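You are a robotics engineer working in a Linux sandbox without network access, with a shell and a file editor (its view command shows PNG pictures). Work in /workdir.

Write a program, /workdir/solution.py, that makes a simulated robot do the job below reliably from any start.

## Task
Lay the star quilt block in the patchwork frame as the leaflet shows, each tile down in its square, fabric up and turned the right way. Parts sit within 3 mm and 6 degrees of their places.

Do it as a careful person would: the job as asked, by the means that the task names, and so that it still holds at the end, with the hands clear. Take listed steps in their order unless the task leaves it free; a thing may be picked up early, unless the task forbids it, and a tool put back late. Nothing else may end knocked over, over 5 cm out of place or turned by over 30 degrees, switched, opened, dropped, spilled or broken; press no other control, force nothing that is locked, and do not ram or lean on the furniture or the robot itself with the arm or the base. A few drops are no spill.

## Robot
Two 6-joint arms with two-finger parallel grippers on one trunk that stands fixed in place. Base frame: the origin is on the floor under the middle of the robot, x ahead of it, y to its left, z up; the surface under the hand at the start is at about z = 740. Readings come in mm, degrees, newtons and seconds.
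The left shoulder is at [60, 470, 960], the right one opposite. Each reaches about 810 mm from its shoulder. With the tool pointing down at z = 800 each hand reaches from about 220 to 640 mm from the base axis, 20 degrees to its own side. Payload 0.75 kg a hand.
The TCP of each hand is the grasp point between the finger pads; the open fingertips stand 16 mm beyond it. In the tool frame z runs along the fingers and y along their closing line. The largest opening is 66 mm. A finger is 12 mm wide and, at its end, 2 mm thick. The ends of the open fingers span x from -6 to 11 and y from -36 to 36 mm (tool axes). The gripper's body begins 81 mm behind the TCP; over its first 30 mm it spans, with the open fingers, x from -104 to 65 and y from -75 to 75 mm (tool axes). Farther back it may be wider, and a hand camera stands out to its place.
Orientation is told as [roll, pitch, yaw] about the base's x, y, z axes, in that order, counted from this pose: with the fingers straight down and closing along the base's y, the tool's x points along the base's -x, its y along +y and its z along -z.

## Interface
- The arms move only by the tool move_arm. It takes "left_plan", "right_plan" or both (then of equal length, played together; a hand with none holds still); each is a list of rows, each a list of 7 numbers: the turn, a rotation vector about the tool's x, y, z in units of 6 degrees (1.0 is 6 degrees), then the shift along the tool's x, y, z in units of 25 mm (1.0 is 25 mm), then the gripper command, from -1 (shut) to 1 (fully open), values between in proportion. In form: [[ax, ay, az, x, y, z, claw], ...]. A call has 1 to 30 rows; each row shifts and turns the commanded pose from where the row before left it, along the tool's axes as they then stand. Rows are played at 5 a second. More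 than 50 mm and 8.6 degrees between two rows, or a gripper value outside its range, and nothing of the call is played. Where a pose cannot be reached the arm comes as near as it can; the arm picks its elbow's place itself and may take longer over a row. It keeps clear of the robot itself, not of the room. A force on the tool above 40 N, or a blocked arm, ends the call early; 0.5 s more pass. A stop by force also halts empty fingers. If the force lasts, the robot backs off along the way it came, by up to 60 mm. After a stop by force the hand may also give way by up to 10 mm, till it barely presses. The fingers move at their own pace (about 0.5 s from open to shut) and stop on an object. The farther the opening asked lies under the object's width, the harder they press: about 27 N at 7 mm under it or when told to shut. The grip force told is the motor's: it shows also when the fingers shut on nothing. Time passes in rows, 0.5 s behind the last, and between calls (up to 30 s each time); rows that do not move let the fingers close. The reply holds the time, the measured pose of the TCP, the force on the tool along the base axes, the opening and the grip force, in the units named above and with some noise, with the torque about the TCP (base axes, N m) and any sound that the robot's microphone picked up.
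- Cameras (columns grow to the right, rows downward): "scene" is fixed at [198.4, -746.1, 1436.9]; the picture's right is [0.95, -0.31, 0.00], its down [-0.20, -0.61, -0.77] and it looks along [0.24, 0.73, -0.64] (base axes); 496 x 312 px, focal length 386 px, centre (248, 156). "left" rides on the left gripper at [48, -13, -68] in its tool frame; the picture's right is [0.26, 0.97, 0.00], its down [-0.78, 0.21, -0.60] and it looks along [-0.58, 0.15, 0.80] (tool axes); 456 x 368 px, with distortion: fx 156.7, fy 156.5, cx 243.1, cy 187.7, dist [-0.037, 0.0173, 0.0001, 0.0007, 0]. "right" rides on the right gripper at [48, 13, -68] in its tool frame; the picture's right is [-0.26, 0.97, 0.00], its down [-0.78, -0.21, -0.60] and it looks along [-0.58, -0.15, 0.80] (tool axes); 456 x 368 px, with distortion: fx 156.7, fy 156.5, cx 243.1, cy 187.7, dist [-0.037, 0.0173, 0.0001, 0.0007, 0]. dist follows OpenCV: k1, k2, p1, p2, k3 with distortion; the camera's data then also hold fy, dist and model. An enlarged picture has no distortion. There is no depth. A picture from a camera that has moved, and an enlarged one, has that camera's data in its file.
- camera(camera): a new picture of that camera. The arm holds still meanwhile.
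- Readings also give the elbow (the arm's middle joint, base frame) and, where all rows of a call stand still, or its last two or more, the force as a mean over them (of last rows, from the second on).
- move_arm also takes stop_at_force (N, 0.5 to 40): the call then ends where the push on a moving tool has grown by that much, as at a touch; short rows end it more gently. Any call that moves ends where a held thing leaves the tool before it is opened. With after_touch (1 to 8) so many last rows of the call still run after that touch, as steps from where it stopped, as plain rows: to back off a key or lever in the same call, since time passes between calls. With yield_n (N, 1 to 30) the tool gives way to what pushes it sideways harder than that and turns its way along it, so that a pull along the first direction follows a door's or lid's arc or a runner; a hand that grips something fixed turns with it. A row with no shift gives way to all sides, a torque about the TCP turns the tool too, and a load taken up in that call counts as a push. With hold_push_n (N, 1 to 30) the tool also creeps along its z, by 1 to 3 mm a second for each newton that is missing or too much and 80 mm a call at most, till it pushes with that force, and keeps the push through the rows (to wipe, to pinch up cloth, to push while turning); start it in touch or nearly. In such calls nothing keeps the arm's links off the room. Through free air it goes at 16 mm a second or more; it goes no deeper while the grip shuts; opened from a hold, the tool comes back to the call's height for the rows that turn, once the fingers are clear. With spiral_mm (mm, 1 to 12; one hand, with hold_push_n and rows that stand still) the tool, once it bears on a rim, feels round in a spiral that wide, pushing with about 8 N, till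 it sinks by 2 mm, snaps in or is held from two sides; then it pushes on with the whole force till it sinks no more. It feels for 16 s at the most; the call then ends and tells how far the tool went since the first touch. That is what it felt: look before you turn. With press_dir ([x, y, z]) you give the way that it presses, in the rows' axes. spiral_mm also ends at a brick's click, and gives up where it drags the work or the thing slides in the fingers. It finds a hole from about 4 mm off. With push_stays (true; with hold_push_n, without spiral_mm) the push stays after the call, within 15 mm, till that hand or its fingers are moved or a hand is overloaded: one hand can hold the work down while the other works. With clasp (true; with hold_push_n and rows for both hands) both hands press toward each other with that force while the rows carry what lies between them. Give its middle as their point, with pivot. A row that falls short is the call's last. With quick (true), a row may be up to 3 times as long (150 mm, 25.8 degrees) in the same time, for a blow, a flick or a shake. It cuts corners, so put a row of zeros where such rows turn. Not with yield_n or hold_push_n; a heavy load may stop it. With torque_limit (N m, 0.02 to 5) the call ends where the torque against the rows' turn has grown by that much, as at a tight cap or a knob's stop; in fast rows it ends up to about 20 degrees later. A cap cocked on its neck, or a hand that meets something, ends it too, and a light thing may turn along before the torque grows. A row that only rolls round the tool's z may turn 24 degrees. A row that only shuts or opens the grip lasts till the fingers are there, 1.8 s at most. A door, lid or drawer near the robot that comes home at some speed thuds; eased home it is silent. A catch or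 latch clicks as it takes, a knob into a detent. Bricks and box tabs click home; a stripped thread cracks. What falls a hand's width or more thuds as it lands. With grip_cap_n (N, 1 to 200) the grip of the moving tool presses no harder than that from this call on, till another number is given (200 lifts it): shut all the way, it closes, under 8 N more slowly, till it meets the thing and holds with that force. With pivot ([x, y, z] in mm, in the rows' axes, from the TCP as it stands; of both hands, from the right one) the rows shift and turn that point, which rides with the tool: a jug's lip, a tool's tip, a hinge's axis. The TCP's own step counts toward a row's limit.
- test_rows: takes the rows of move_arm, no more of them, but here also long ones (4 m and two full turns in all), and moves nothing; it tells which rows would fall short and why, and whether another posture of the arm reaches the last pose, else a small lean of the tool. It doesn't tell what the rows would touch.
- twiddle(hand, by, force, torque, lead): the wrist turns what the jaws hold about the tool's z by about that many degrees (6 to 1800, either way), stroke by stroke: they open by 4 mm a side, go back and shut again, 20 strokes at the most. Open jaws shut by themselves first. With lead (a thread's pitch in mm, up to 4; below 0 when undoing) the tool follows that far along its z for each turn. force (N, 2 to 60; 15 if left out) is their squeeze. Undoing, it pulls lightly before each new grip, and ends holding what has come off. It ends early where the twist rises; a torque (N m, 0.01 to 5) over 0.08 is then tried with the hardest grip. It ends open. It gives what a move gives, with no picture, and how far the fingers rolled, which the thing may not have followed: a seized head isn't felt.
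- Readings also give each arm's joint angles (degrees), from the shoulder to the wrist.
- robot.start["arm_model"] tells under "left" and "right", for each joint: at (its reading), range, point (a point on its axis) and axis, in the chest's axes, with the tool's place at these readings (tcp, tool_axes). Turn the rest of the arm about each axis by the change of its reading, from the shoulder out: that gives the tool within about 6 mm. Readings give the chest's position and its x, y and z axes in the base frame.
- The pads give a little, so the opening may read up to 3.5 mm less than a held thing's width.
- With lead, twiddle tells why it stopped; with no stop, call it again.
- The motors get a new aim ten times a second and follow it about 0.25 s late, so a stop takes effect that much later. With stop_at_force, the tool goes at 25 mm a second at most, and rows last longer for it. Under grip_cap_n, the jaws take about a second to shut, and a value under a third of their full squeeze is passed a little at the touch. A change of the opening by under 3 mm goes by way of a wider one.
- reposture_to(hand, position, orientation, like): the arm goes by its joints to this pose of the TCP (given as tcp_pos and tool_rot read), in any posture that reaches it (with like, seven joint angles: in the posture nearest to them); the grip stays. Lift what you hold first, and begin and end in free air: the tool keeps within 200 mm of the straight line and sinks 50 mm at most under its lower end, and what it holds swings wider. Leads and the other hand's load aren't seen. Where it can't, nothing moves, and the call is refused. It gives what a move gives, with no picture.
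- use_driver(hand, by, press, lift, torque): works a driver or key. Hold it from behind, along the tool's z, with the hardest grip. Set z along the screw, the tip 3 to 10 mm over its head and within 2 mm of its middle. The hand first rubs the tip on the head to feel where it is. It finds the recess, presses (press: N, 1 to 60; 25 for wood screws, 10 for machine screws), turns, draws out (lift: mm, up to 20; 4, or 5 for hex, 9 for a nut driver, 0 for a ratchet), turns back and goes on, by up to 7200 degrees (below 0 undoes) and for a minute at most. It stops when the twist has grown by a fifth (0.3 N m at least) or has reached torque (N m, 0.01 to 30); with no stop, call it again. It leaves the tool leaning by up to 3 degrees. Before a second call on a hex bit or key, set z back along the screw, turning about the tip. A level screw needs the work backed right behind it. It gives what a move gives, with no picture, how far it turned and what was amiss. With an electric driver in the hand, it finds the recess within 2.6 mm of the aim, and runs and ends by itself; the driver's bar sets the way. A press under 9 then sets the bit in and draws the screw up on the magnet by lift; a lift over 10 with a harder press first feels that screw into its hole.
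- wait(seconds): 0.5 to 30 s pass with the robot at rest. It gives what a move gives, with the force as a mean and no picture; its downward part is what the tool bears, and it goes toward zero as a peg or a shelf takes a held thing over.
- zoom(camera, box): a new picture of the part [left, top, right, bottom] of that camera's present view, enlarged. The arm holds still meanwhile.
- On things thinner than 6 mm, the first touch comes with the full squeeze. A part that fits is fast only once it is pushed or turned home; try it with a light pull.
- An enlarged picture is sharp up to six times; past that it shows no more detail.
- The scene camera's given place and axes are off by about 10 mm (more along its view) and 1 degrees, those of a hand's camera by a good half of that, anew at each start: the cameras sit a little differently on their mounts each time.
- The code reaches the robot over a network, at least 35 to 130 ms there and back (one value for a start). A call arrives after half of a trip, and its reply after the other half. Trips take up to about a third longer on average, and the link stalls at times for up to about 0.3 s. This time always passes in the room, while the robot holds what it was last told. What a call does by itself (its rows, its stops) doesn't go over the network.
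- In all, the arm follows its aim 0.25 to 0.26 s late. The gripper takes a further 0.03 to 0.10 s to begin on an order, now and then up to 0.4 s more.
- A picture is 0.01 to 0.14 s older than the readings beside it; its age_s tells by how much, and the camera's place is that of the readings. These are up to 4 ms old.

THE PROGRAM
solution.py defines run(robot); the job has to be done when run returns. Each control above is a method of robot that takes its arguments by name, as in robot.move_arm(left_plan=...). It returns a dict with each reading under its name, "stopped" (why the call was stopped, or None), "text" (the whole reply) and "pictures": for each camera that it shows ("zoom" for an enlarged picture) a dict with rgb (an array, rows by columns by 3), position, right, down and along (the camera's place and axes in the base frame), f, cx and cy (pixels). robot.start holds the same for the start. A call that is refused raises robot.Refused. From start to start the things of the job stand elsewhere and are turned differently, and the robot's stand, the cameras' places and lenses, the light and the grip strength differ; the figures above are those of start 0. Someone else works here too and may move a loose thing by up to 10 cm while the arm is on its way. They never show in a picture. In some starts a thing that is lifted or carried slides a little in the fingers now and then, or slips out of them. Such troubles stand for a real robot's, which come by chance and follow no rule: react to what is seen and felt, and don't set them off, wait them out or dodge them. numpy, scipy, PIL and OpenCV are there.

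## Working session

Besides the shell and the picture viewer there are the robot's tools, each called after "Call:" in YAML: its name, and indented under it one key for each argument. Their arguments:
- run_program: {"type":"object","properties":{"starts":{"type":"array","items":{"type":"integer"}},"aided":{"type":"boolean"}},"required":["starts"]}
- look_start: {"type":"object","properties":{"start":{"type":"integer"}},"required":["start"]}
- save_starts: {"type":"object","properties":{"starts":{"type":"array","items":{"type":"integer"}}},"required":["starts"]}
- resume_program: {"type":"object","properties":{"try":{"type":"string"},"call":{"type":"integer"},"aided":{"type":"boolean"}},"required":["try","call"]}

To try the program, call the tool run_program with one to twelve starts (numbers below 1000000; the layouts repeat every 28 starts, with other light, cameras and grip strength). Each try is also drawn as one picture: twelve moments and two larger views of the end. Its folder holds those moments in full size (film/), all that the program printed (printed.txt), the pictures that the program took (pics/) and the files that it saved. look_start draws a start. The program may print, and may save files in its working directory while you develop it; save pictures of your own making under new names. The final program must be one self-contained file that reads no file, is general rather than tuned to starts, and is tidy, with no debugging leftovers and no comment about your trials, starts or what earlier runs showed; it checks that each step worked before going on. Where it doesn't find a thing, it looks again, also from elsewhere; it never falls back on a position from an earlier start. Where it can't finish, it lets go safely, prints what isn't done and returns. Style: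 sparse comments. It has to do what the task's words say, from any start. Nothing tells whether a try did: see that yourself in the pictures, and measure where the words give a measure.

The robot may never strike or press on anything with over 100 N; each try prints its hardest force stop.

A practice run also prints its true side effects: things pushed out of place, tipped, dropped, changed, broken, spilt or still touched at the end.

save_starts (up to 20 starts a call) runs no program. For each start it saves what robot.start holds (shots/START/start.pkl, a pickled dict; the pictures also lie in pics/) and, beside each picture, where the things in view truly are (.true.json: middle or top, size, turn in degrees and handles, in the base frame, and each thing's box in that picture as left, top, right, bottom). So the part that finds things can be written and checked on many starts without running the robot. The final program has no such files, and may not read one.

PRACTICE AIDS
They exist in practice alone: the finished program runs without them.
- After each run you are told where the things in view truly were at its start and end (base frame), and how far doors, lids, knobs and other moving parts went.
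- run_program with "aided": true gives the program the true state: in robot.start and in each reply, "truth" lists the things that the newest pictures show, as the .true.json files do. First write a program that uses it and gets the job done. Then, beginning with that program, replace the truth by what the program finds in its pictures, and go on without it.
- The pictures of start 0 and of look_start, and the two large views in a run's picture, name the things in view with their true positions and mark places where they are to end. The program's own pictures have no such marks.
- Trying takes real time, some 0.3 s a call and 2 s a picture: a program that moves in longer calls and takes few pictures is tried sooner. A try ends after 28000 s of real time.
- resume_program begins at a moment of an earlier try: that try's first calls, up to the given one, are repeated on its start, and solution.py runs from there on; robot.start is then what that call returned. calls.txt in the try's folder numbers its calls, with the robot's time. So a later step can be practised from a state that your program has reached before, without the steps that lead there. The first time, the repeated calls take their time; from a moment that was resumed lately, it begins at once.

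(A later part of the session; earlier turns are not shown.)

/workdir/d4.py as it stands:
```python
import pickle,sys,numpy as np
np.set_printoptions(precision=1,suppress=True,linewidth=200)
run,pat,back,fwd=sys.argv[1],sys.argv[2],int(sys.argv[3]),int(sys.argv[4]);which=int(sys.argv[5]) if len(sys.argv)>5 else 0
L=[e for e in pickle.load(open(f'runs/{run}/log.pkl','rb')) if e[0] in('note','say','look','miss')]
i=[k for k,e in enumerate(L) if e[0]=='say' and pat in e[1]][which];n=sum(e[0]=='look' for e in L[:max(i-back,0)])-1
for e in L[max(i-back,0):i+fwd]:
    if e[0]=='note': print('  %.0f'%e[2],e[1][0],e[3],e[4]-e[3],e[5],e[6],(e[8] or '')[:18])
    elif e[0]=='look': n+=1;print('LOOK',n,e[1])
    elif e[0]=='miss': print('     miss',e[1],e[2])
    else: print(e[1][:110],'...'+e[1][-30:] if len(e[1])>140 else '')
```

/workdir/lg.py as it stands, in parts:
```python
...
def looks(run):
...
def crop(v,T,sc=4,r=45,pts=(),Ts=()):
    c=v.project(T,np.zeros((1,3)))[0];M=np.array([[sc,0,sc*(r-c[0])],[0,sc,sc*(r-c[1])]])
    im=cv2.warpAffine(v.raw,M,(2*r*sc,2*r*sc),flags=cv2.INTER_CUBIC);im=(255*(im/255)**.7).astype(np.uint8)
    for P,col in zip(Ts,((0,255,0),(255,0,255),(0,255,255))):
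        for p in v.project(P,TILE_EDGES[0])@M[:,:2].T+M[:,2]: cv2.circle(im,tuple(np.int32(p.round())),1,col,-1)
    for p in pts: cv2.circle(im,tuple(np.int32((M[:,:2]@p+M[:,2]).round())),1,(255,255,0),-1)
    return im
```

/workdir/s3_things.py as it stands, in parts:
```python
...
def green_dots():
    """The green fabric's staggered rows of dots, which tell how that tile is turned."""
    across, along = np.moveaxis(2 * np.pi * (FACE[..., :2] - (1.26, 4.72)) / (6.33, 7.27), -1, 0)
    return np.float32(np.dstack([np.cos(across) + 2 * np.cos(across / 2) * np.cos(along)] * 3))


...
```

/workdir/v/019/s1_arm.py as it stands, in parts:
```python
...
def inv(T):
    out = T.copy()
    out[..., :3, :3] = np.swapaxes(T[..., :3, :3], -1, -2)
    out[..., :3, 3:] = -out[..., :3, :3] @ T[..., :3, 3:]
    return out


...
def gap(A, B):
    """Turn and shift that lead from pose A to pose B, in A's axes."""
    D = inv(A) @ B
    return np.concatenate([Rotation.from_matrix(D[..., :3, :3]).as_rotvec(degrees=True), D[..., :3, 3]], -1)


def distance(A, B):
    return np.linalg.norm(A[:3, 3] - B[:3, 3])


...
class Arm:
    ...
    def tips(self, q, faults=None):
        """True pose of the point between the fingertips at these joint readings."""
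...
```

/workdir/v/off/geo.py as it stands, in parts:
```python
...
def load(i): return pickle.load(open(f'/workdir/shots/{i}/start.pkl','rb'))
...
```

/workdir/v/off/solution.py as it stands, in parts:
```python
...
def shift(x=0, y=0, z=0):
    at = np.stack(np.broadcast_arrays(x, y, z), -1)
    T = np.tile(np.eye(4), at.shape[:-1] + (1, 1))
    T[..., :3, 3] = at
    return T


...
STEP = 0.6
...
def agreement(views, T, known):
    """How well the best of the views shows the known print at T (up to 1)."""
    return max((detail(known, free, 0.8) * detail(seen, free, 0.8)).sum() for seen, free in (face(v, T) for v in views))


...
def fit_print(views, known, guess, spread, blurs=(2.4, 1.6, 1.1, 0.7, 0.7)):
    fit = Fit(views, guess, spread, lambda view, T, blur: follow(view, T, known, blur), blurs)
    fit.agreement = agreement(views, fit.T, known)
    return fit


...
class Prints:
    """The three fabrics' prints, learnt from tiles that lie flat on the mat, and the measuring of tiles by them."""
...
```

```bash
cd /workdir && cat > f5.py <<'E'
from lg import *
import glob
R=[]
for run in sorted(glob.glob('runs/020_*')):
    L=pickle.load(open(run+'/log.pkl','rb'))
    R+=[(e[3][2],np.linalg.norm(e[6]),abs(e[6][2]),bool(e[8])) for e in L if e[0]=='note']
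R=np.array(R,float)
for lo,hi in((0,22),(22,26),(26,28),(28,30),(30,32),(32,35),(35,38),(38,42),(42,50),(50,70),(70,170)):
    a=R[(R[:,0]>=lo)&(R[:,0]<hi)]
    if len(a): print(lo,hi,len(a),'F',np.percentile(a[:,1],[50,95,100]),'Fz',np.percentile(a[:,2],[50,95,99,100]),int(a[:,3].sum()))
E
OMP_NUM_THREADS=1 python3 f5.py; python3 d4.py 020_start51 STOP 14 8; python3 d4.py 020_start42 STOP 16 6
```

```text
0 22 36 F [ 9.6 16.6 25.5] Fz [ 1.3  4.9 10.  12.3] 16
22 26 6 F [15.5 17.2 17.2] Fz [1.1 2.9 3.3 3.4] 0
26 28 9 F [14.4 18.9 19.1] Fz [1.2 2.6 2.8 2.9] 1
28 30 11 F [13.  15.9 16.1] Fz [1.3 2.5 2.8 2.9] 0
30 32 28 F [13.8 18.3 19.4] Fz [0.9 4.1 4.3 4.4] 0
32 35 151 F [11.2 18.7 19.7] Fz [1.6 4.3 5.  5.5] 0
35 38 230 F [ 8.7 18.1 23.8] Fz [ 1.8  4.8  7.4 16.2] 0
38 42 360 F [ 8.5 16.6 19.2] Fz [1.9 4.4 5.9 9.5] 0
42 50 783 F [ 7.7 16.  18.8] Fz [ 2.1  4.7  6.4 14.1] 0
50 70 928 F [ 6.1 13.9 17.6] Fz [ 2.1  4.5  5.3 11. ] 0
70 170 1130 F [ 5.2 10.9 31.5] Fz [ 2.3  4.7  5.4 30.5] 1
  768 r [10.6 50.  73.8 41.  56.1 72.6] [-0.3 -0.2 -0.5  0.2  0.4  0.1] 57.8 [-3.3, -0.4, 1.3] 
     miss 1 [ 0.3 -0.3 -0.4  1.7 -0.1 -0.7]
  770 r [10.5 51.9 73.4 41.8 55.1 71.5] [-0.3 -0.4 -0.7  0.6 -0.5 -0.4] 57.8 [-8.8, -1.8, 2.8] 
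     miss 0 [ 0.  -0.5 -0.2  1.4  0.1 -1.3]
  772 r [10.4 52.  73.3 42.3 54.4 71.2] [-0.2 -0.4 -0.7  0.2  0.2 -0.1] 46.9 [1.1, 0.0, 1.9] 
pick right 2 [ 568.6 -260.2] 0.0 36.0 0.0 [ 0.5 -0.   0.1  0.8 -1.4 -1. ] w 46.9 True 
  773 r [10.4 46.9 73.7 40.5 58.2 74.6] [-0.1 -2.  -0.2  0.  -0.   0.2] 46.9 [10.7, 1.6, -4.6] 
  780 r [ 45.   61.8  44.5 -36.1  83.  -67.1] [ -1.2  -1.1   0.2   3.  -37.4 -54.4] 46.9 [11.0, 11.4, -4.3] 
  783 r [  44.2   61.    45.8  -33.6   46.  -120.7] [-0.4 -0.4 -1.1  0.5 -0.4 -0.8] 46.9 [-9.3, -8.1, 1.8] 
  785 r [  43.8   62.1   45.6  -33.4   45.1 -120.6] [-0.2 -0.3 -1.  -0.1 -0.3 -0.3] 46.9 [-9.7, -7.9, 2.7] 
LOOK 65 lay
put back 
  788 r [  43.8   60.9   44.4  -32.3   47.  -122.5] [-0.2 -2.6 -0.  -0.3 -0.5  0.2] 46.9 [9.4, 9.8, -4.0] 
  794 r [ 34.8  65.9  28.   -3.3 115.2  -2. ] [-24.5 -19.6  45.1  43.1 -56.2  77.6] 46.9 [4.5, 3.6, 1.8] stopped in row 30 
STOP stopped in row 30 (right hand): the force on the tool passed its limit at 40 N (the readings are from aft ...ne [ 463.6 -214.4  827.5] 46.9
  796 r [ 34.8  65.9  28.9  -3.4 114.5  -1.9] [-24.5 -19.6  44.1  43.1 -55.6  77.6] 57.6 [-3.8, -1.8, -1.5] 
  797 r [ 34.8  62.5  21.4  -3.6 114.9  -2.6] [-24.5 -16.2  51.6  43.3 -56.   78.2] 57.6 [-0.8, -1.2, 0.9] stopped in row 5 (
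STOP stopped in row 5 (right hand): the force on the tool passed its limit at 40 N (the readings are from afte ...ne [ 487.6 -200.   879.4] 57.6
  798 r [ 34.8  62.6  21.3  -3.5 115.1  -2.6] [-24.5 -16.3  51.7  43.2 -56.2  78.2] 57.6 [-4.1, -3.6, -1.6] 
  800 r [ 34.8  61.9  20.   -3.6 114.4  -2.8] [-24.5 -15.6  53.   43.3 -55.4  78.4] 57.6 [-2.5, -1.8, -0.3] stopped in row 2 (
STOP stopped in row 2 (right hand): the force on the tool passed its limit at 40 N (the readings are from afte ...ne [ 493.2 -196.6  889.1] 57.6
  801 r [ 34.8  60.7  24.2  -3.6 112.5  -2.6] [-24.5 -14.4  48.8  43.3 -53.5  78.2] 57.6 [14.3, 9.4, 1.4] 
  969 l [-64.7  54.   54.5  31.7  77.1  76.6] [-0.1 -0.7 -0.1  0.3 -0.1 -0.4] 57.8 [-5.3, 10.9, 0.1] 
LOOK 79 frame_view
  seat 12 [-0.1  0.4 -0.3  0.4 -0.5 -0.1] up 0.2 0.96 2 turn 0.0 
  976 l [ -5.9 -19.6 129.8   1.4  69.3  -6.1] [ 0.7 -0.5 -0.2 -0.1  0.   0.6] 57.8 [5.1, -0.7, -0.6] 
  982 r [  25.4   16.2  120.    -2.5   41.9 -157. ] [ 0.2 -0.4 -0.2 -0.2 -0.2  0. ] 58.0 [-2.9, -1.8, 1.6] 
  984 r [  25.4   19.1  120.9   -2.4   39.1 -156.8] [ 0.2 -0.4  0.5 -0.2 -0.3  0.4] 58.0 [0.9, 0.0, 3.3] 
LOOK 80 pick
  986 r [  25.8   20.4  121.6   -2.5   37.4 -156.8] [ 0.1 -0.4  0.5 -0.2 -0.4  0.1] 58.0 [0.0, -0.1, 1.8] 
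     miss 0 [ 0.1 -0.2  0.1  0.9  0.1  0.8]
  988 r [  25.9   22.2  121.8   -2.8   35.3 -156.3] [-0.1  0.2  0.5  0.  -0.9 -0.5] 58.3 [-2.2, -1.1, 13.2] 
     miss 0 [ 0.2 -0.   0.3  0.3  0.2 -3.8]
  990 r [  25.8   22.2  121.8   -2.9   35.1 -156.1] [-0.1  0.6  0.6  0.2 -1.4 -1. ] 58.5 [-6.5, -2.0, 23.4] 
     miss 1 [ 0.2  0.2  0.4 -0.6  0.2 -3.6]
  991 r [  25.9   22.3  121.8   -3.    34.6 -156. ] [ 0.1  1.1  0.7  0.3 -1.4 -1.4] 58.6 [-7.0, -3.7, 30.5] 
     miss 2 [ 0.1  0.6  0.3 -2.  -0.4 -3.3]
  992 r [  25.8   22.1  121.8   -2.8   34.5 -156.1] [ 0.2  1.7  0.8  0.1 -1.4 -1.6] 57.7 [-0.5, 1.3, 6.2] stopped in row 3 (
STOP stopped in row 3 (right hand): the force on the tool passed its limit at 41 N (the readings are from afte ...ne [ 379.9 -328.2  758.4] 57.7
  993 r [  25.8   22.1  121.8   -2.8   34.5 -156.1] [ 0.2  1.7  0.8  0.1 -1.5 -1.6] 57.7 [1.7, 1.0, 5.6] 
  995 r [  25.8   14.1  120.7   -2.5   44.6 -156.5] [  0.2   9.7   1.9  -0.2 -11.5  -1.1] 57.7 [0.5, 0.5, -4.4] 
  996 r [  25.8   14.3  120.6   -2.6   44.6 -156.5] [  0.2   9.5   1.9  -0.2 -11.6  -1.1] 57.7 [1.1, -0.3, 2.5] 
  1003 r [ 25.2  16.7 119.   -2.   42.5  22.2] [-0.1 -0.3 -0.5 -0.2  0.1  0.7] 57.7 [-0.1, -0.7, 1.5] 
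  1005 r [ 25.3  19.4 119.9  -2.9  39.8  23.2] [ 0.  -0.2 -0.1  0.   0.   0.1] 57.7 [1.2, 0.3, 2.9] 
```

```bash
cd /workdir && cat > f6.py <<'E'
from lg import *
import glob
ims=[]
for run in ('020_start37','020_start42','020_start47','020_start51'):
    for n,v in enumerate(looks(run)):
        H=[e for e in v.after if e[0]=='hold']
        if H:
            b=max(H,key=lambda e:e[4])
            if b[4]<.85:
                k=[t[0] for t in v.tiles if distance(t[1],v.arm.tips(v.q))<1e9]
                T=v.arm.tips(v.q)@inv(b[2]);print(run,n,len(H),'%.2f first %.2f'%(b[4],H[0][4]),gap(b[1],b[2]))
                if b[4]<.72: ims.append(crop(v,T,3,65,Ts=[T]))
print(len(ims));ims+=[ims[0]*0]*(-len(ims)%4)
cv2.imwrite('v/f1.png',np.vstack([np.hstack(ims[i:i+4]) for i in range(0,len(ims),4)])[...,::-1])
E
OMP_NUM_THREADS=1 python3 f6.py
```

```text
020_start37 70 30 0.81 first 0.81 [ 0.12  1.09  0.09  0.2  -0.23  0.1 ]
020_start37 71 30 0.80 first 0.80 [ 0.08 -0.46  0.   -0.17 -0.01  0.17]
020_start37 75 30 0.76 first 0.75 [-0.2   2.27  0.02  0.75 -0.98 -0.33]
020_start37 76 30 0.76 first 0.75 [ 0.26 -0.19 -0.11 -0.   -0.05 -0.05]
020_start37 80 30 0.76 first 0.76 [-0.87  0.84 -0.24  0.2   0.45  0.42]
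020_start37 81 30 0.75 first 0.75 [ 0.07  0.11 -0.02  0.06 -0.02 -0.09]
020_start37 85 30 0.72 first 0.71 [-0.3  -2.03  0.29 -0.62  0.89  0.51]
020_start37 86 30 0.70 first 0.70 [-0.13  1.2   0.01  0.02 -0.    0.32]
020_start37 88 30 0.72 first 0.71 [ 0.27 -2.76  0.17 -0.29  0.45 -0.28]
020_start37 89 30 0.70 first 0.69 [ 0.24 -0.04  0.21 -0.03 -0.03  0.08]
020_start42 64 30 0.66 first 0.65 [-0.57 -2.63  0.03 -0.44  1.02 -0.14]
020_start42 66 30 0.76 first 0.76 [-0.45 -1.22  0.42 -0.2   0.47 -0.1 ]
020_start42 67 30 0.77 first 0.76 [ 0.25  0.06  0.17  0.02 -0.05 -0.02]
020_start42 71 30 0.81 first 0.80 [ 0.37 -0.3   0.27 -0.12 -1.14  0.18]
020_start42 72 30 0.81 first 0.80 [ 0.23  0.02  0.09 -0.   -0.04  0.02]
020_start42 76 30 0.81 first 0.80 [-0.71 -1.78  0.07 -0.04 -0.24  0.08]
020_start42 77 30 0.81 first 0.80 [-0.08 -1.    0.04 -0.01  0.   -0.23]
020_start42 83 30 0.78 first 0.78 [-0.11  0.52  0.08  0.11  1.1   0.61]
020_start42 84 30 0.78 first 0.77 [ 0.11  1.05  0.16  0.62  0.03 -0.74]
020_start47 66 30 0.70 first 0.70 [ 1.28 -0.69  0.29 -0.36 -0.88  0.84]
020_start47 68 30 0.78 first 0.78 [ 0.23  0.51  0.29  0.04 -0.17  0.33]
020_start47 69 30 0.79 first 0.79 [-0.03 -0.08 -0.06 -0.01  0.03 -0.03]
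020_start47 73 30 0.71 first 0.71 [-0.98 -1.17 -0.37 -0.1   0.29  0.05]
020_start47 74 30 0.70 first 0.70 [ 0.23  0.16  0.03  0.03 -0.02 -0.04]
020_start47 76 30 0.71 first 0.71 [-0.56 -1.49 -0.23  0.14  0.69 -0.25]
020_start47 77 30 0.73 first 0.73 [-0.05  0.08 -0.05 -0.01  0.01  0.04]
020_start47 81 30 0.73 first 0.73 [ 0.57 -0.26  0.39 -0.24 -1.    0.49]
020_start47 82 30 0.74 first 0.73 [ 1.41  1.67  0.68  0.25 -0.19 -0.01]
020_start47 86 30 0.77 first 0.76 [-0.08 -0.88  0.35 -0.17 -1.04 -0.78]
020_start47 87 30 0.76 first 0.76 [ 0.18  0.07  0.05  0.01 -0.01  0.  ]
020_start51 65 30 0.66 first 0.66 [-0.02 -4.36 -0.54  0.98  1.62 -1.41]
020_start51 68 30 0.79 first 0.79 [-0.88 -2.72  0.1   0.2   0.17 -0.64]
020_start51 69 30 0.78 first 0.78 [-0.44  0.48 -0.1   0.03  0.05  0.04]
020_start51 75 30 0.73 first 0.73 [-0.89 -2.28  0.13 -0.05  0.14 -0.75]
020_start51 76 30 0.72 first 0.72 [ 0.27  0.33  0.08  0.02 -0.04  0.05]
020_start51 80 30 0.72 first 0.72 [-0.18 -1.73 -0.33  2.16  0.25 -3.93]
020_start51 81 30 0.73 first 0.73 [-0.07  1.64 -0.06 -0.07  0.01  0.06]
020_start51 85 30 0.67 first 0.66 [ 0.55 -2.54  0.   -0.71 -1.34 -0.43]
020_start51 87 30 0.70 first 0.68 [-0.28 -1.77 -0.46 -0.7   0.99 -0.76]
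020_start51 88 30 0.72 first 0.71 [ 0.05  0.01  0.04  0.01 -0.01 -0.01]
11
```

View /workdir/v/f1.png

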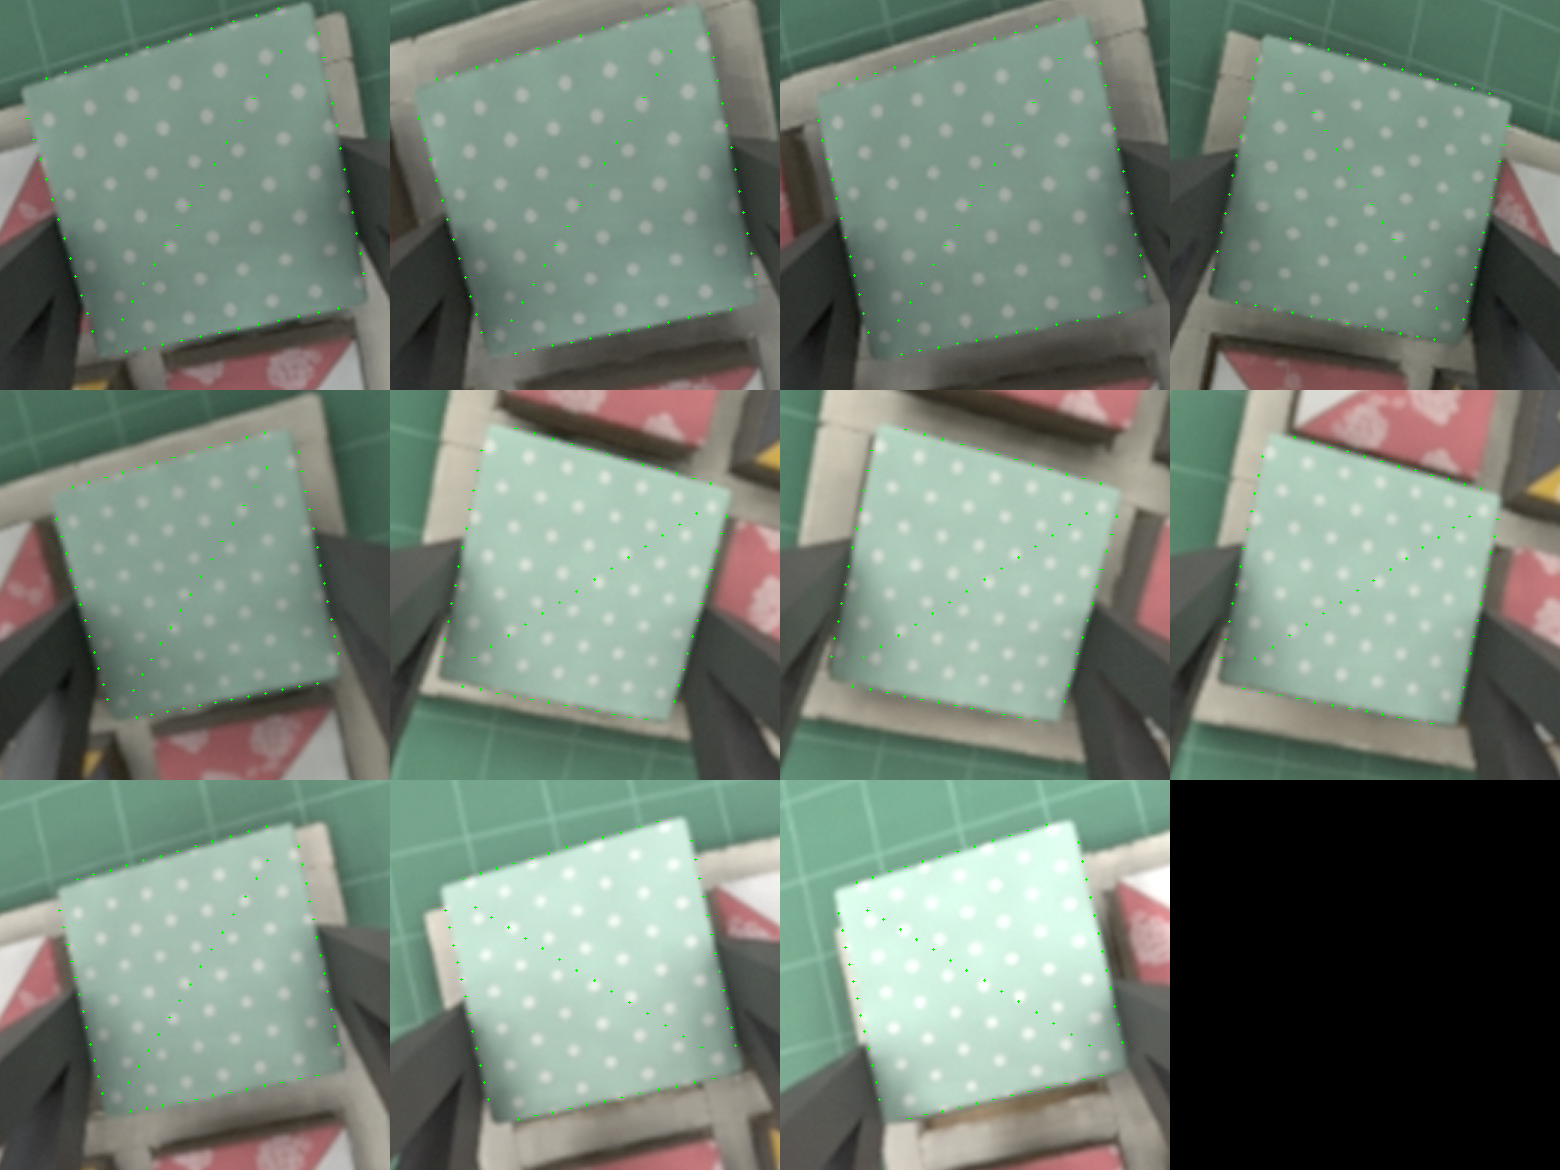

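```bash
cd /workdir && cat > f7.py <<'E'
from lg import *
import solution
def mk(w,c):
    def detail(image, free, blur):
        image=image-c*image.mean(-1,keepdims=True)
        fine, broad = (cv2.GaussianBlur(image * free[..., None], (0, 0), size / STEP)
                   / (cv2.GaussianBlur(free, (0, 0), size / STEP)[..., None] + 1e-6) for size in (blur, w(blur)))
        d = (fine - broad) * free[..., None]
        return d / (np.linalg.norm(d) + 1e-6)
    return detail
D=dict(old=mk(lambda b:b+3,0),t15=mk(lambda b:b+1.5,0),x2=mk(lambda b:2*b,0),ch=mk(lambda b:b+3,.6))
res={k:[] for k in D}
for run in ('020_start37','020_start42','020_start47','020_start51'):
    L=pickle.load(open(f'runs/{run}/log.pkl','rb'));LK=[e for e in L if e[0]=='look'];P=Prints()
    P.__dict__=[e[12] for e in LK if e[12]][-1]
    V=[v for v in looks(run) if any(e[0]=='hold' for e in v.after)]
    for v in V[::3]:
        b=max([e for e in v.after if e[0]=='hold'],key=lambda e:e[4]);tips=v.arm.tips(v.q);T=tips@inv(b[2]);v.free[:]=1
        solution.detail=D['old'];kind=int(np.argmax([agreement([v],T,P[k]) for k in range(3)]))
        for k,d in D.items():
            solution.detail=d
            fits=[fit_print([v],P[kind],T@shift(x,y),(8,8,8,8,8,6)) for x,y in ((0,0),(2,2),(-3,0),(0,3),(5,0),(0,-5),(6.3,3.6),(0,7.3),(-6.3,3.6),(0,-7.3),(6.3,-3.6),(12.6,0))]
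            ok=[distance(f.T,fits[0].T)<1 for f in fits]
            res[k].append((kind,fits[0].agreement,max([f.agreement for f,o in zip(fits,ok) if not o],default=0),sum(ok),*gap(T,fits[0].T)))
for k in D:
    a=np.array(res[k])
    for kind in range(3):
        b=a[a[:,0]==kind];print(k,kind,len(b),'right min %.2f med %.2f wrong max %.2f conv %.1f'%(b[:,1].min(),np.median(b[:,1]),b[:,2].max(),b[:,3].mean()),np.round(b[:,4:].std(0),2).tolist())
E
time OMP_NUM_THREADS=1 python3 f7.py
```

```text
old 0 12 right min 0.98 med 0.98 wrong max 0.98 conv 8.2 [0.13, 0.16, 0.06, 0.04, 0.05, 0.15]
old 1 27 right min 0.93 med 0.97 wrong max 0.98 conv 7.8 [0.37, 0.24, 0.13, 0.07, 0.06, 0.11]
old 2 13 right min 0.69 med 0.74 wrong max 0.50 conv 4.1 [0.68, 0.99, 0.1, 0.05, 0.18, 0.34]
t15 0 12 right min 0.98 med 0.98 wrong max 0.79 conv 6.3 [0.25, 0.4, 0.05, 0.05, 0.05, 0.14]
t15 1 27 right min 0.94 med 0.98 wrong max 0.93 conv 6.6 [0.61, 0.31, 0.17, 0.09, 0.09, 0.21]
t15 2 13 right min 0.85 med 0.88 wrong max 0.64 conv 4.1 [0.71, 0.94, 0.09, 0.05, 0.18, 0.31]
x2 0 12 right min 0.98 med 0.98 wrong max 0.54 conv 6.9 [0.31, 0.47, 0.05, 0.05, 0.05, 0.14]
x2 1 27 right min 0.95 med 0.98 wrong max 0.97 conv 7.0 [0.78, 0.47, 0.2, 0.09, 0.1, 0.27]
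x2 2 13 right min 0.89 med 0.92 wrong max 0.72 conv 4.1 [0.73, 1.1, 0.11, 0.06, 0.18, 0.34]
ch 0 12 right min 0.98 med 0.99 wrong max 0.96 conv 9.2 [0.28, 0.24, 0.08, 0.05, 0.05, 0.13]
ch 1 27 right min 0.96 med 0.98 wrong max 0.98 conv 9.1 [0.52, 0.32, 0.16, 0.08, 0.07, 0.18]
ch 2 13 right min 0.77 med 0.80 wrong max 0.53 conv 4.1 [0.71, 0.88, 0.09, 0.06, 0.19, 0.33]
real	2m22.881s
user	1m57.526s
sys	0m0.867s
```

```bash
cd /workdir && cat > f8.py <<'E'
exec(open('f7.py').read().split('D=dict')[0])
D=dict(old=mk(lambda b:b+3,0),t15=mk(lambda b:b+1.5,0),ch=mk(lambda b:b+3,.6),ch8=mk(lambda b:b+3,.8),t2ch=mk(lambda b:b+2,.6),t2ch8=mk(lambda b:b+2,.8),t15ch=mk(lambda b:b+1.5,.6))
res={k:[] for k in D}
for run in ('020_start37','020_start42','020_start47','020_start51','020_start36','020_start49'):
    L=pickle.load(open(f'runs/{run}/log.pkl','rb'));LK=[e for e in L if e[0]=='look'];P=Prints()
    P.__dict__=[e[12] for e in LK if e[12]][-1]
    V=[v for v in looks(run) if any(e[0]=='hold' for e in v.after)]
    for v in V[-8::2]:
        b=max([e for e in v.after if e[0]=='hold'],key=lambda e:e[4]);tips=v.arm.tips(v.q);T=tips@inv(b[2]);v.free[:]=1
        solution.detail=D['ch'];kind=int(np.argmax([agreement([v],T,P[k]) for k in range(3)]))
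        if kind!=2: continue
        fits=[fit_print([v],P[kind],T@shift(x,y),(8,8,8,8,8,6)) for x,y in ((0,0),(6.3,3.6),(0,7.3),(-6.3,3.6),(0,-7.3),(6.3,-3.6),(-6.3,-3.6))]
        for k,d in D.items():
            solution.detail=d;a=[agreement([v],f.T,P[2]) for f in fits]
            res[k].append((a[0],max([x for x,f in zip(a,fits) if distance(f.T,fits[0].T)>2])))
for k in D:
    b=np.array(res[k]);print(k,len(b),'right min %.2f med %.2f wrong max %.2f med %.2f'%(b[:,0].min(),np.median(b[:,0]),b[:,1].max(),np.median(b[:,1])))
E
time OMP_NUM_THREADS=1 python3 f8.py; grep -n -B3 -A3 'NOT SEEN' runs/020_start45/say.txt | cut -c1-120
```

```text
old 24 right min 0.69 med 0.75 wrong max 0.57 med 0.32
t15 24 right min 0.84 med 0.89 wrong max 0.67 med 0.45
ch 24 right min 0.77 med 0.81 wrong max 0.57 med 0.36
ch8 24 right min 0.86 med 0.89 wrong max 0.58 med 0.44
t2ch 24 right min 0.85 med 0.88 wrong max 0.65 med 0.44
t2ch8 24 right min 0.92 med 0.93 wrong max 0.68 med 0.53
t15ch 24 right min 0.88 med 0.91 wrong max 0.68 med 0.49
130-  seat 1 [-0.2  0.6  0.5 -0.1  0.2  0.2] up 0.5 1.00 3 turn 0.0
131-  seat 14 [ 0.  -0.1  0.   0.  -0.1  0.1] up 0.1 1.00 3 turn 0.0
132-  seat 7 [-0.4  1.9  0.1  0.1  0.7  0.5] up 1.5 0.99 2 turn 0.0
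133:  NOT SEEN 11
134-  seat 13 [ 0.1 -0.5  0.1  0.3  0.3 -0. ] up 0.2 1.00 3 turn 0.0
135-  seat 0 [-0.2 -0.2  0.1  0.4 -0.4 -0. ] up 0.2 0.98 3 turn 0.0
136-  seat 2 [ 0.2 -0.6  0.1  0.1 -0.6 -0.1] up 0.3 1.00 3 turn 0.0
--
184-  seat 1 [-0.1  0.5  0.4 -0.2  0.3  0.2] up 0.4 1.00 3 turn 0.0
185-  seat 14 [-0.  -0.   0.   0.  -0.1  0. ] up 0.1 1.00 3 turn 0.0
186-  seat 7 [-0.9  1.4  0.2 -0.   0.6 -0.1] up 0.9 0.99 2 turn 0.0
187:  NOT SEEN 13
188-  seat 0 [-0.4 -0.2  0.2  0.5 -0.5 -0. ] up 0.2 0.98 3 turn 0.0
189-  seat 2 [ 0.4 -0.8  0.2 -0.1 -0.5 -0.2] up 0.3 1.00 3 turn 0.0
190-  seat 10 [-0.4  0.2  0.1 -0.5  0.2  0.2] up 0.4 1.00 3 turn 0.0
--
208-inspect 6
209-  seat 12 [ 0.1 -0.  -0.1 -0.2  0.6 -0.6] up -0.6 0.98 1 turn 0.0
210-  seat 1 [-0.2  0.6  0.5 -0.1  0.3  0.2] up 0.5 1.00 3 turn 0.0
211:  NOT SEEN 14
212-  seat 7 [-1.1  1.2  0.3  0.   0.5 -0.3] up 0.6 0.99 2 turn 0.0
213-  seat 0 [-0.4 -0.4  0.2  0.5 -0.5 -0. ] up 0.3 0.98 3 turn 0.0
214-  seat 2 [ 0.4 -0.6  0.1 -0.1 -0.5 -0.2] up 0.2 1.00 3 turn 0.0
real	0m16.902s
user	0m15.812s
sys	0m0.859s
```

```bash
cd /workdir && grep -h -B9 'put back' runs/020_start37/say.txt | cut -c1-130; for r in runs/020_*; do grep -c '  lay' $r/say.txt; done; grep -h '  lay [3-6]' runs/020_*/say.txt | wc -l; python3 d4.py 020_start37 'put back' 62 1 | cut -c1-140
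```

```text
  seat 13 [-0.1  0.3  0.  -0.  -0.6 -0. ] up 0.1 1.00 2 turn 0.0
pick right 1 [ 491.8 -334.7] 0.0 0.0 0.0 [ 0.1 -0.3 -0.2 -0.6  0.9 -1.7] w 47.0 True
  lay 0 tip 0 [  0.   -0.8   0.1  -2.8  -0.3 -20.6]
  lay 1 tip 0 [ 0.1  0.1 -0.   0.4 -2.2 -0.9]
  lay 2 tip 0 [-0.   0.   0.1  0.3  3.3  3.1]
  lay 3 tip 0 [-0.1  0.2 -0.2  0.1 -2.7 -0.3]
  lay 4 tip 0 [ 0.3 -0.3  0.1  0.8  3.4  1.2]
  lay 5 tip 0 [-0.2  0.4  0.  -0.5 -2.7 -0.1]
  lay 6 tip 0 [ 0.4 -0.2  0.1 -0.   2.9 -0.1]
put back
--
  lay 0 tip 0 [ -2.5  -0.4   0.1   2.2  -2.6 -16.5]
  lay 1 tip 0 [ 0.2 -0.   0.5  0.2  0.3  0.8]
  seat 12 [-0.1  0.2  0.1  0.4 -0.1 -0.1] up 0.0 0.97 2 turn 0.0
pick left 2 [450.4 328.7] 270.0 9.0 0.0 [ 0.  -0.   0.2 -0.1 -0.4  0.7] w 46.9 True
  lay 0 tip 0 [ -0.8  -0.8   0.4  -0.5   0.5 -19.5]
  lay 1 tip 0 [-0.4 -0.5  0.3  0.5 -0.2  0.8]
  seat 0 [-0.3  0.1  0.  -0.2 -0.2 -0.2] up -0.0 0.97 2 turn 0.0
pick right 2 [ 362.1 -326.1] 0.0 27.0 0.0 [ 0.3 -0.1 -0.2 -0.1 -0.8 -1. ] w 46.8 True
  lay 0 tip 0 [ -0.4   2.5  -0.5  -2.7  -1.9 -26. ]
put back
34
40
33
47
38
32
33
36
5
     miss 1 [ 1.  -0.4 -0.1  1.   2.4  0.9]
  669 r [ 54.6  55.   56.5  -2.1  67.8 140.5] [ 0.  -0.4 -0.6  0.   0.1 -0. ] 47.0 [2.5, 4.5, 1.1] 
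     miss 2 [ 0.   0.1  0.2 -0.8 -1.   1.8]
  670 r [ 54.6  55.   56.6  -2.1  68.1 140.5] [-0.  -0.4 -0.7  0.1  0.4 -0.5] 47.0 [0.5, 0.4, 0.7] 
     miss 3 [ 0.3 -0.   0.2  0.2  0.2  2.1]
LOOK 59 lay
  lay 2 tip 0 [-0.   0.   0.1  0.3  3.3  3.1] 
     miss 0 [-0.   0.   0.1  0.3  3.3  3.1]
  672 r [ 54.7  55.   56.5  -2.   68.1 140.2] [ 0.2 -0.6 -1.   0.1 -0.2 -0.1] 47.0 [-4.2, -5.0, 1.5] 
     miss 1 [-0.1 -0.  -0.2  0.4  2.5  2.5]
  673 r [ 54.9  55.   56.1  -2.   67.3 140.4] [ 0.1 -0.6 -0.8  0.   0.1  0.2] 47.0 [0.4, 2.3, 0.7] 
     miss 2 [-1.1  0.6 -0.2 -0.8 -2.7  0.6]
  674 r [ 54.9  55.   56.1  -2.   68.1 140.8] [-0.1 -0.7 -0.7 -0.   0.2 -0.1] 47.0 [-2.0, -2.6, -0.3] 
     miss 3 [-0.5  0.2  0.2  1.  -0.3  0.7]
  676 r [ 54.9  55.   56.1  -2.1  68.2 140.4] [-0.1 -0.7 -0.7 -0.1  0.2 -0.1] 47.0 [1.5, 2.9, 0.3] 
     miss 4 [-0.4  0.3 -0.2  0.4  0.1  0.7]
LOOK 60 lay
  lay 3 tip 0 [-0.1  0.2 -0.2  0.1 -2.7 -0.3] 
     miss 0 [-0.1  0.2 -0.2  0.1 -2.7 -0.3]
  677 r [ 54.7  55.   56.   -2.2  68.5 140.3] [-0.1 -0.7 -0.6 -0.1  0.3  0. ] 47.0 [-2.0, -3.5, -0.9] 
     miss 1 [ 0.2  0.  -0.2 -0.6 -0.8  0.1]
  678 r [ 54.6  55.   55.8  -1.9  69.4 140.6] [-0.1 -0.7 -0.4 -0.1 -0.3  0.1] 47.0 [-6.0, -7.0, 0.5] 
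     miss 2 [ 0.5 -0.6  0.3  0.9  0.7 -1.1]
  680 r [ 54.6  55.   55.9  -2.1  68.8 140.3] [-0.1 -0.7 -0.5 -0.2 -0.3 -0.1] 47.0 [1.0, 1.4, 0.4] 
     miss 3 [ 0.2 -0.1 -0.1 -0.9 -0.5 -1.2]
  681 r [ 54.6  55.   55.8  -2.1  68.9 140.2] [-0.  -0.7 -0.4 -0.2  0.   0.3] 47.0 [0.1, -0.6, 0.3] 
     miss 4 [ 0.3 -0.2 -0.1 -0.8 -0.1 -1. ]
  683 r [ 54.6  55.   56.2  -2.1  68.8 140.4] [ 0.1 -0.6 -0.8 -0.   0.3  0.2] 47.0 [3.4, 6.3, -0.2] 
     miss 5 [ 0.5 -0.2  0.   0.2  1.1  0.6]
  684 r [ 54.6  55.   56.2  -2.   68.8 140.3] [ 0.1 -0.7 -0.7 -0.2 -0.3  0.3] 47.0 [-5.6, -6.9, 1.5] 
     miss 6 [ 0.4 -0.4  0.   0.5  0.6  0.4]
LOOK 61 lay
  lay 4 tip 0 [ 0.3 -0.3  0.1  0.8  3.4  1.2] 
     miss 0 [ 0.3 -0.3  0.1  0.8  3.4  1.2]
  685 r [ 54.7  55.   56.1  -2.1  67.8 140.6] [ 0.2 -0.7 -0.7 -0.   0.1  0.1] 47.0 [1.0, 3.1, -0.3] 
     miss 1 [-0.5  0.4  0.2 -1.3 -0.4  1.1]
  687 r [ 54.8  55.1  56.   -2.1  68.1 140.5] [ 0.2 -0.7 -0.6 -0.   0.2 -0.1] 47.0 [-1.5, -1.2, 0.2] 
     miss 2 [-0.3  0.2  0.1 -0.5  0.1  0.8]
LOOK 62 lay
  lay 5 tip 0 [-0.2  0.4  0.  -0.5 -2.7 -0.1] 
     miss 0 [-0.2  0.4  0.  -0.5 -2.7 -0.1]
  688 r [ 54.8  55.   55.8  -2.1  69.1 140.5] [-0.  -0.7 -0.4 -0.  -0.1 -0.3] 47.0 [-3.0, -3.8, 0.3] 
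     miss 1 [ 0.4 -0.1  0.   1.2 -0.7 -1. ]
  690 r [ 54.8  55.   55.8  -2.1  69.1 140.5] [-0.2 -0.7 -0.4 -0.  -0.2 -0.4] 47.0 [-4.1, -5.4, 0.5] 
     miss 2 [ 0.4 -0.1  0.   1.2 -0.7 -1.1]
  691 r [ 54.6  55.   55.9  -2.1  69.1 140.4] [-0.2 -0.6 -0.4 -0.  -0.3 -0.4] 47.0 [-2.5, -4.2, 1.2] 
     miss 3 [ 0.4 -0.1  0.   0.1  0.2 -1.3]
LOOK 63 lay
  lay 6 tip 0 [ 0.4 -0.2  0.1 -0.   2.9 -0.1] 
     miss 0 [ 0.4 -0.2  0.1  0.   2.9 -0.1]
  693 r [ 54.6  55.1  55.7  -2.   68.6 139.9] [ 0.1 -0.7 -0.3 -0.  -0.6  0.1] 47.0 [-1.0, -0.1, 1.5] 
     miss 1 [-0.1  0.  -0.4 -1.1  1.   0.2]
  694 r [ 54.6  55.1  55.7  -1.9  68.6 140.3] [ 0.2 -0.8 -0.3  0.1 -0.6  0.3] 47.0 [-1.7, -2.5, 0.7] 
     miss 2 [-0.2 -0.1  0.1 -0.8  0.7  0.3]
  695 r [ 54.6  55.1  55.6  -1.9  68.7 140.3] [ 0.3 -0.8 -0.2  0.1 -0.7  0.3] 47.0 [-1.3, -1.7, -0.1] 
     miss 3 [-0.2 -0.1  0.1 -0.8  0.5  0.3]
  697 r [ 54.9  55.   55.8  -1.9  68.4 140.6] [ 0.2 -0.7 -0.4  0.1 -0.4  0.1] 47.0 [-3.1, -4.9, 1.6] 
     miss 4 [-0.3  0.   0.1  0.9 -0.8  0. ]
  698 r [ 54.9  55.1  55.7  -2.   68.4 140.2] [ 0.  -0.8 -0.3 -0.1 -0.4  0.2] 47.0 [0.2, 0.9, 1.7] 
     miss 5 [-0.3  0.1 -0.3  0.2 -1.2  0.1]
  699 r [ 54.9  55.1  55.7  -2.   68.5 140.6] [-0.1 -0.8 -0.3 -0.1  0.   0.1] 47.0 [1.9, 3.3, -1.0] 
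     miss 6 [-0.2  0.1  0.1  0.3 -0.6  0.3]
put back 
```

```bash
cd /workdir && python3 lg.py 020_start37 57 63 look hold frame say | cut -c1-150; cat > f9.py <<'E'
from lg import *
V=looks('020_start37')
ims=[cv2.resize(V[i].raw,None,fx=2,fy=2,interpolation=cv2.INTER_CUBIC)[:600] for i in (60,61,62,63)]
cv2.imwrite('v/f1.png',np.vstack([np.hstack(ims[:2]),np.hstack(ims[2:])])[...,::-1])
E
python3 f9.py
```

```text
LOOK 57 lay right [ 54.3  54.1  53.7  -1.3  72.2 139.8] 47.0
   hold [-1.   0.2 -0.1 -0.1 -0.6  0.7] 0.94 0.97 [1.3 1.5 0.5 0.4 0.1 0.9]
   frame [ 0.  -0.   0.  -0.4  0.2 -0.2] 65 0.92 [0.1 0.2 0.1 0.1 0.1 0.3]
  lay 0 tip 0 [  0.   -0.8   0.1  -2.8  -0.3 -20.6]
LOOK 58 lay right [ 54.8  54.9  56.1  -2.   68.4 140.4] 47.0
   hold [ 0.1  0.   0.   0.  -0.  -0. ] 0.91 0.97 [1.2 1.5 0.5 0.5 0.1 1. ]
   frame [ 0.1 -0.   0.1 -0.2 -1.7 -0.4] 29 0.71 [0.2 0.2 0.2 0.3 0.2 0.6]
  lay 1 tip 0 [ 0.1  0.1 -0.   0.4 -2.2 -0.9]
LOOK 59 lay right [ 54.6  55.   56.6  -2.1  68.1 140.5] 47.0
   hold [ 0.  -0.1  0.  -0.   0.  -0. ] 0.94 0.97 [1.2 1.5 0.5 0.5 0.1 1. ]
   frame [-0.2  0.  -0.1  0.2  3.   0.8] 35 0.92 [0.2 0.2 0.2 0.3 0.2 0.6]
  lay 2 tip 0 [-0.   0.   0.1  0.3  3.3  3.1]
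LOOK 60 lay right [ 54.9  55.   56.1  -2.1  68.2 140.4] 47.0
   hold [-0.1  0.   0.  -0.   0.   0. ] 0.97 0.97 [1.2 1.6 0.5 0.5 0.1 1. ]
   frame [ 0.2 -0.   0.  -0.3 -2.8 -0.7] 34 0.83 [0.2 0.2 0.2 0.3 0.2 0.6]
  lay 3 tip 0 [-0.1  0.2 -0.2  0.1 -2.7 -0.3]
LOOK 61 lay right [ 54.6  55.   56.2  -2.   68.8 140.3] 47.0
   hold [ 0.   0.1 -0.   0.  -0.  -0. ] 0.94 0.97 [1.2 1.6 0.5 0.5 0.1 1. ]
   frame [-0.2  0.   0.   0.3  2.8  0.7] 32 0.84 [0.2 0.2 0.2 0.3 0.2 0.6]
  lay 4 tip 0 [ 0.3 -0.3  0.1  0.8  3.4  1.2]
LOOK 62 lay right [ 54.8  55.1  56.   -2.1  68.1 140.5] 47.0
   hold [ 0.1 -0.2  0.1 -0.  -0.   0.1] 0.94 0.97 [1.2 1.6 0.5 0.5 0.1 1. ]
   frame [ 0.2 -0.   0.  -0.  -2.7 -0.7] 35 0.85 [0.2 0.2 0.2 0.3 0.2 0.6]
  lay 5 tip 0 [-0.2  0.4  0.  -0.5 -2.7 -0.1]
LOOK 63 lay right [ 54.6  55.   55.9  -2.1  69.1 140.4] 47.0
   hold [-0.2  0.3 -0.1  0.1  0.  -0.1] 0.97 0.97 [1.2 1.6 0.5 0.4 0.1 0.9]
   frame [-0.3  0.  -0.  -0.1  2.6  0.9] 36 0.95 [0.2 0.2 0.2 0.3 0.2 0.6]
  lay 6 tip 0 [ 0.4 -0.2  0.1 -0.   2.9 -0.1]
put back
```

View /workdir/v/f1.png

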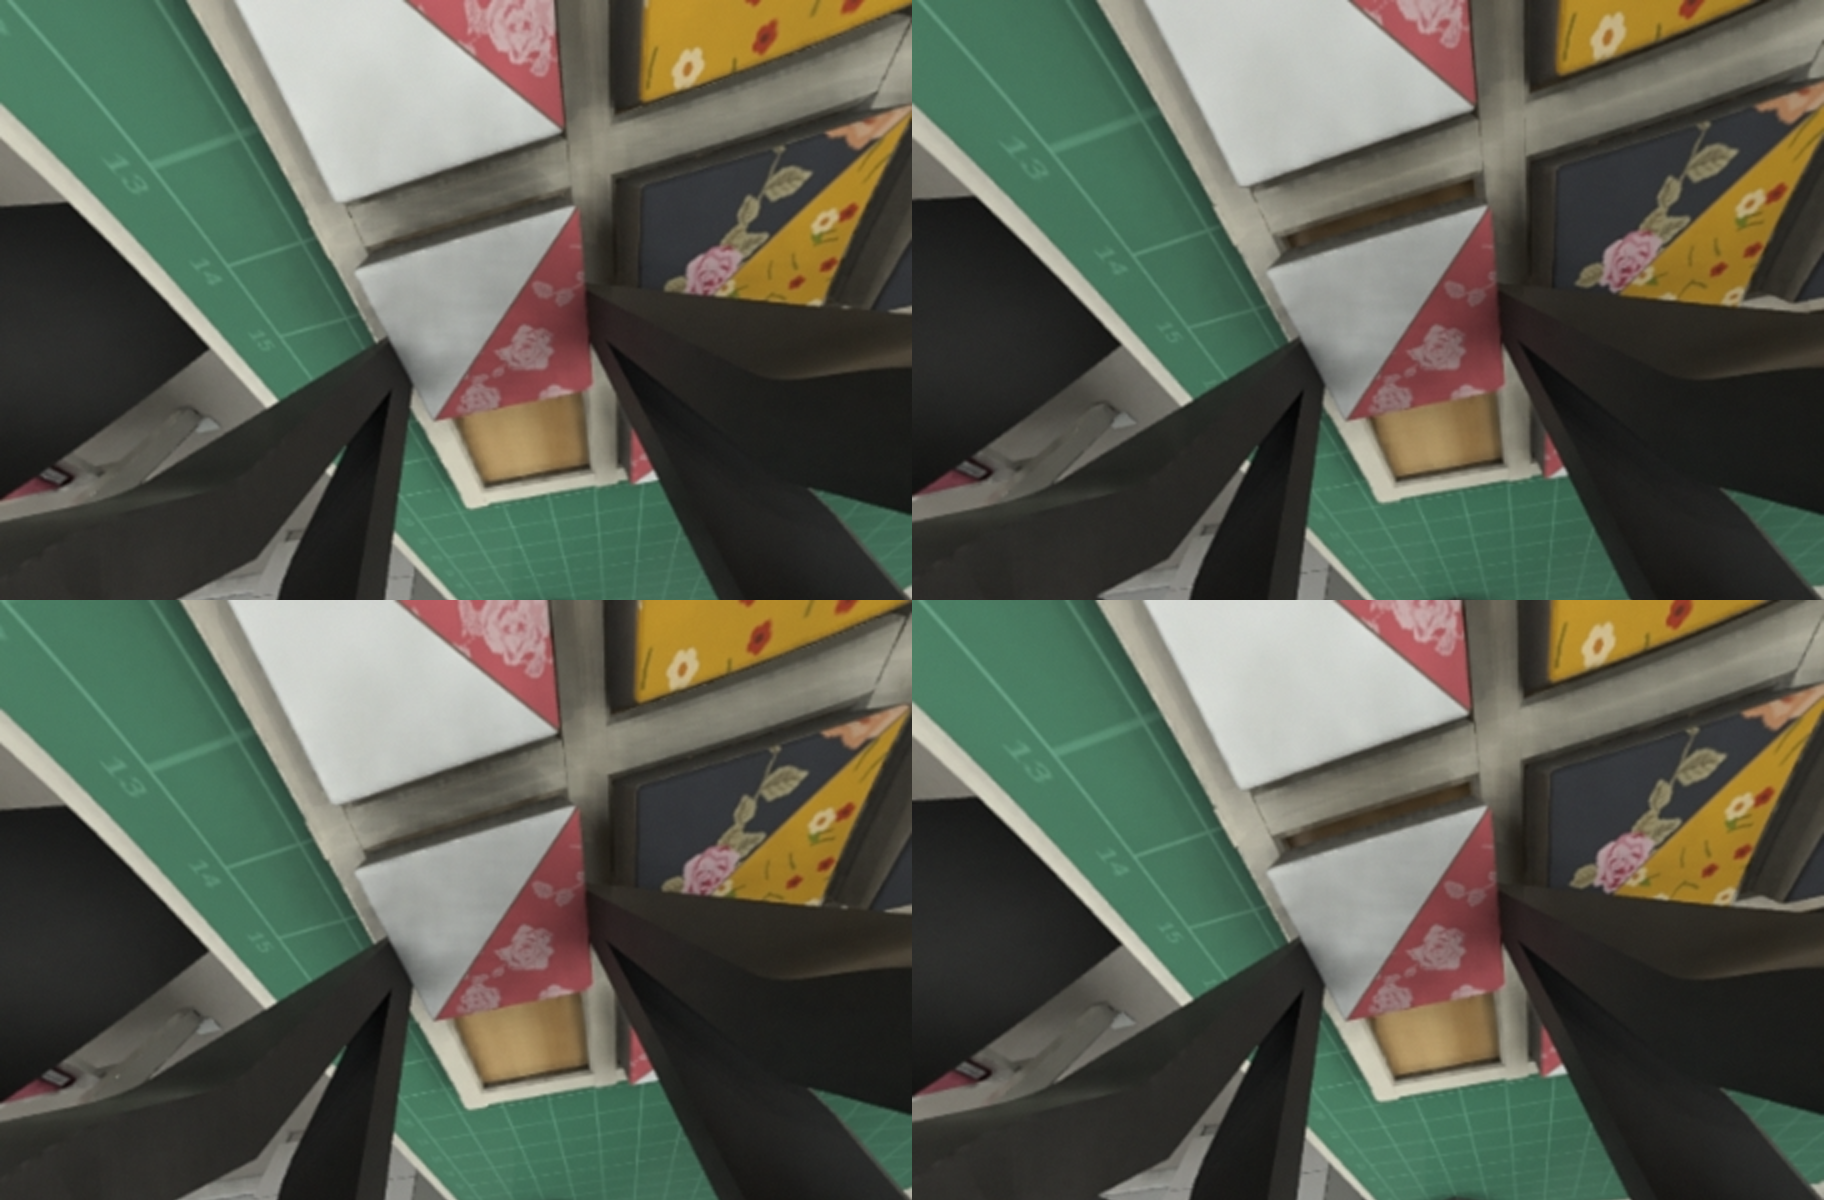

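```bash
cd /workdir && mkdir -p v/020 && cp s?_*.py v/020/ && OMP_NUM_THREADS=1 python3 c11.py 020_start42 020_start53 020_start47 2>&1 | grep -v '^ *\[\[\|^ \[' | cut -c1-260 > o1.txt; cat o1.txt; cat > f10.py <<'E'
from lg import *
for run in ('020_start37','020_start42','020_start36','020_start51'):
    L=pickle.load(open(f'runs/{run}/log.pkl','rb'));P=Prints();P.__dict__=[e[12] for e in L if e[0]=='look' and e[12]][-1]
    one=np.ones((75,75),np.float32);d=detail(P[2],one,.8);g=detail(green_dots(),one,.8);c=(d*g).sum((0,1));print(np.round(c/c.max(),2).tolist())
E
python3 f10.py
```

```text
020_start42 16 5.5s
dots [0.8600000143051147, 0.0, -0.33000001311302185, -0.0]
dots [0.0, 0.800000011920929, 0.009999999776482582, -0.10999999940395355]
dots [0.8600000143051147, 0.019999999552965164, -0.25999999046325684, -0.019999999552965164]
dots [0.3100000023841858, 0.0, 0.07999999821186066, 0.019999999552965164]
[0.9599999785423279, 0.949999988079071, 0.46000000834465027, 0.46000000834465027, 0.9900000095367432, 0.9900000095367432, 0.9900000095367432, 0.9900000095367432, 0.9800000190734863, 0.9900000095367432, 0.9900000095367432, 0.9800000190734863, 0.699999988079071,
0.031887054443359375
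020_start53 16 6.0s
dots [0.019999999552965164, -0.05999999865889549, -0.019999999552965164, 0.800000011920929]
dots [-0.0, 0.7599999904632568, 0.009999999776482582, -0.0]
dots [-0.009999999776482582, 0.8700000047683716, -0.0, -0.1599999964237213]
dots [0.4000000059604645, 0.019999999552965164, 0.009999999776482582, 0.019999999552965164]
[0.9900000095367432, 1.0, 0.5, 0.5, 0.9900000095367432, 1.0, 0.9900000095367432, 1.0, 0.949999988079071, 0.949999988079071, 0.9900000095367432, 0.9599999785423279, 0.8600000143051147, 0.8600000143051147, 0.5899999737739563, 0.5600000023841858]
0.0452728271484375
020_start47 16 6.0s
dots [0.029999999329447746, -0.11999999731779099, 0.03999999910593033, 0.7699999809265137]
dots [0.75, 0.009999999776482582, 0.009999999776482582, 0.0]
dots [0.019999999552965164, 0.019999999552965164, 0.029999999329447746, 0.1899999976158142]
dots [-0.009999999776482582, 0.6499999761581421, 0.03999999910593033, -0.029999999329447746]
[0.7900000214576721, 0.7900000214576721, 0.9900000095367432, 1.0, 0.9700000286102295, 0.9900000095367432, 0.9900000095367432, 0.9900000095367432, 0.9900000095367432, 0.75, 0.7599999904632568, 0.9900000095367432, 0.9900000095367432, 0.9900000095367432, 0.889999
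0.04338955879211426
[1.0, 0.4399999976158142, 0.6100000143051147]
[1.0, 0.4300000071525574, 0.6200000047683716]
[1.0, 0.4399999976158142, 0.6200000047683716]
[1.0, 0.4300000071525574, 0.6200000047683716]
```

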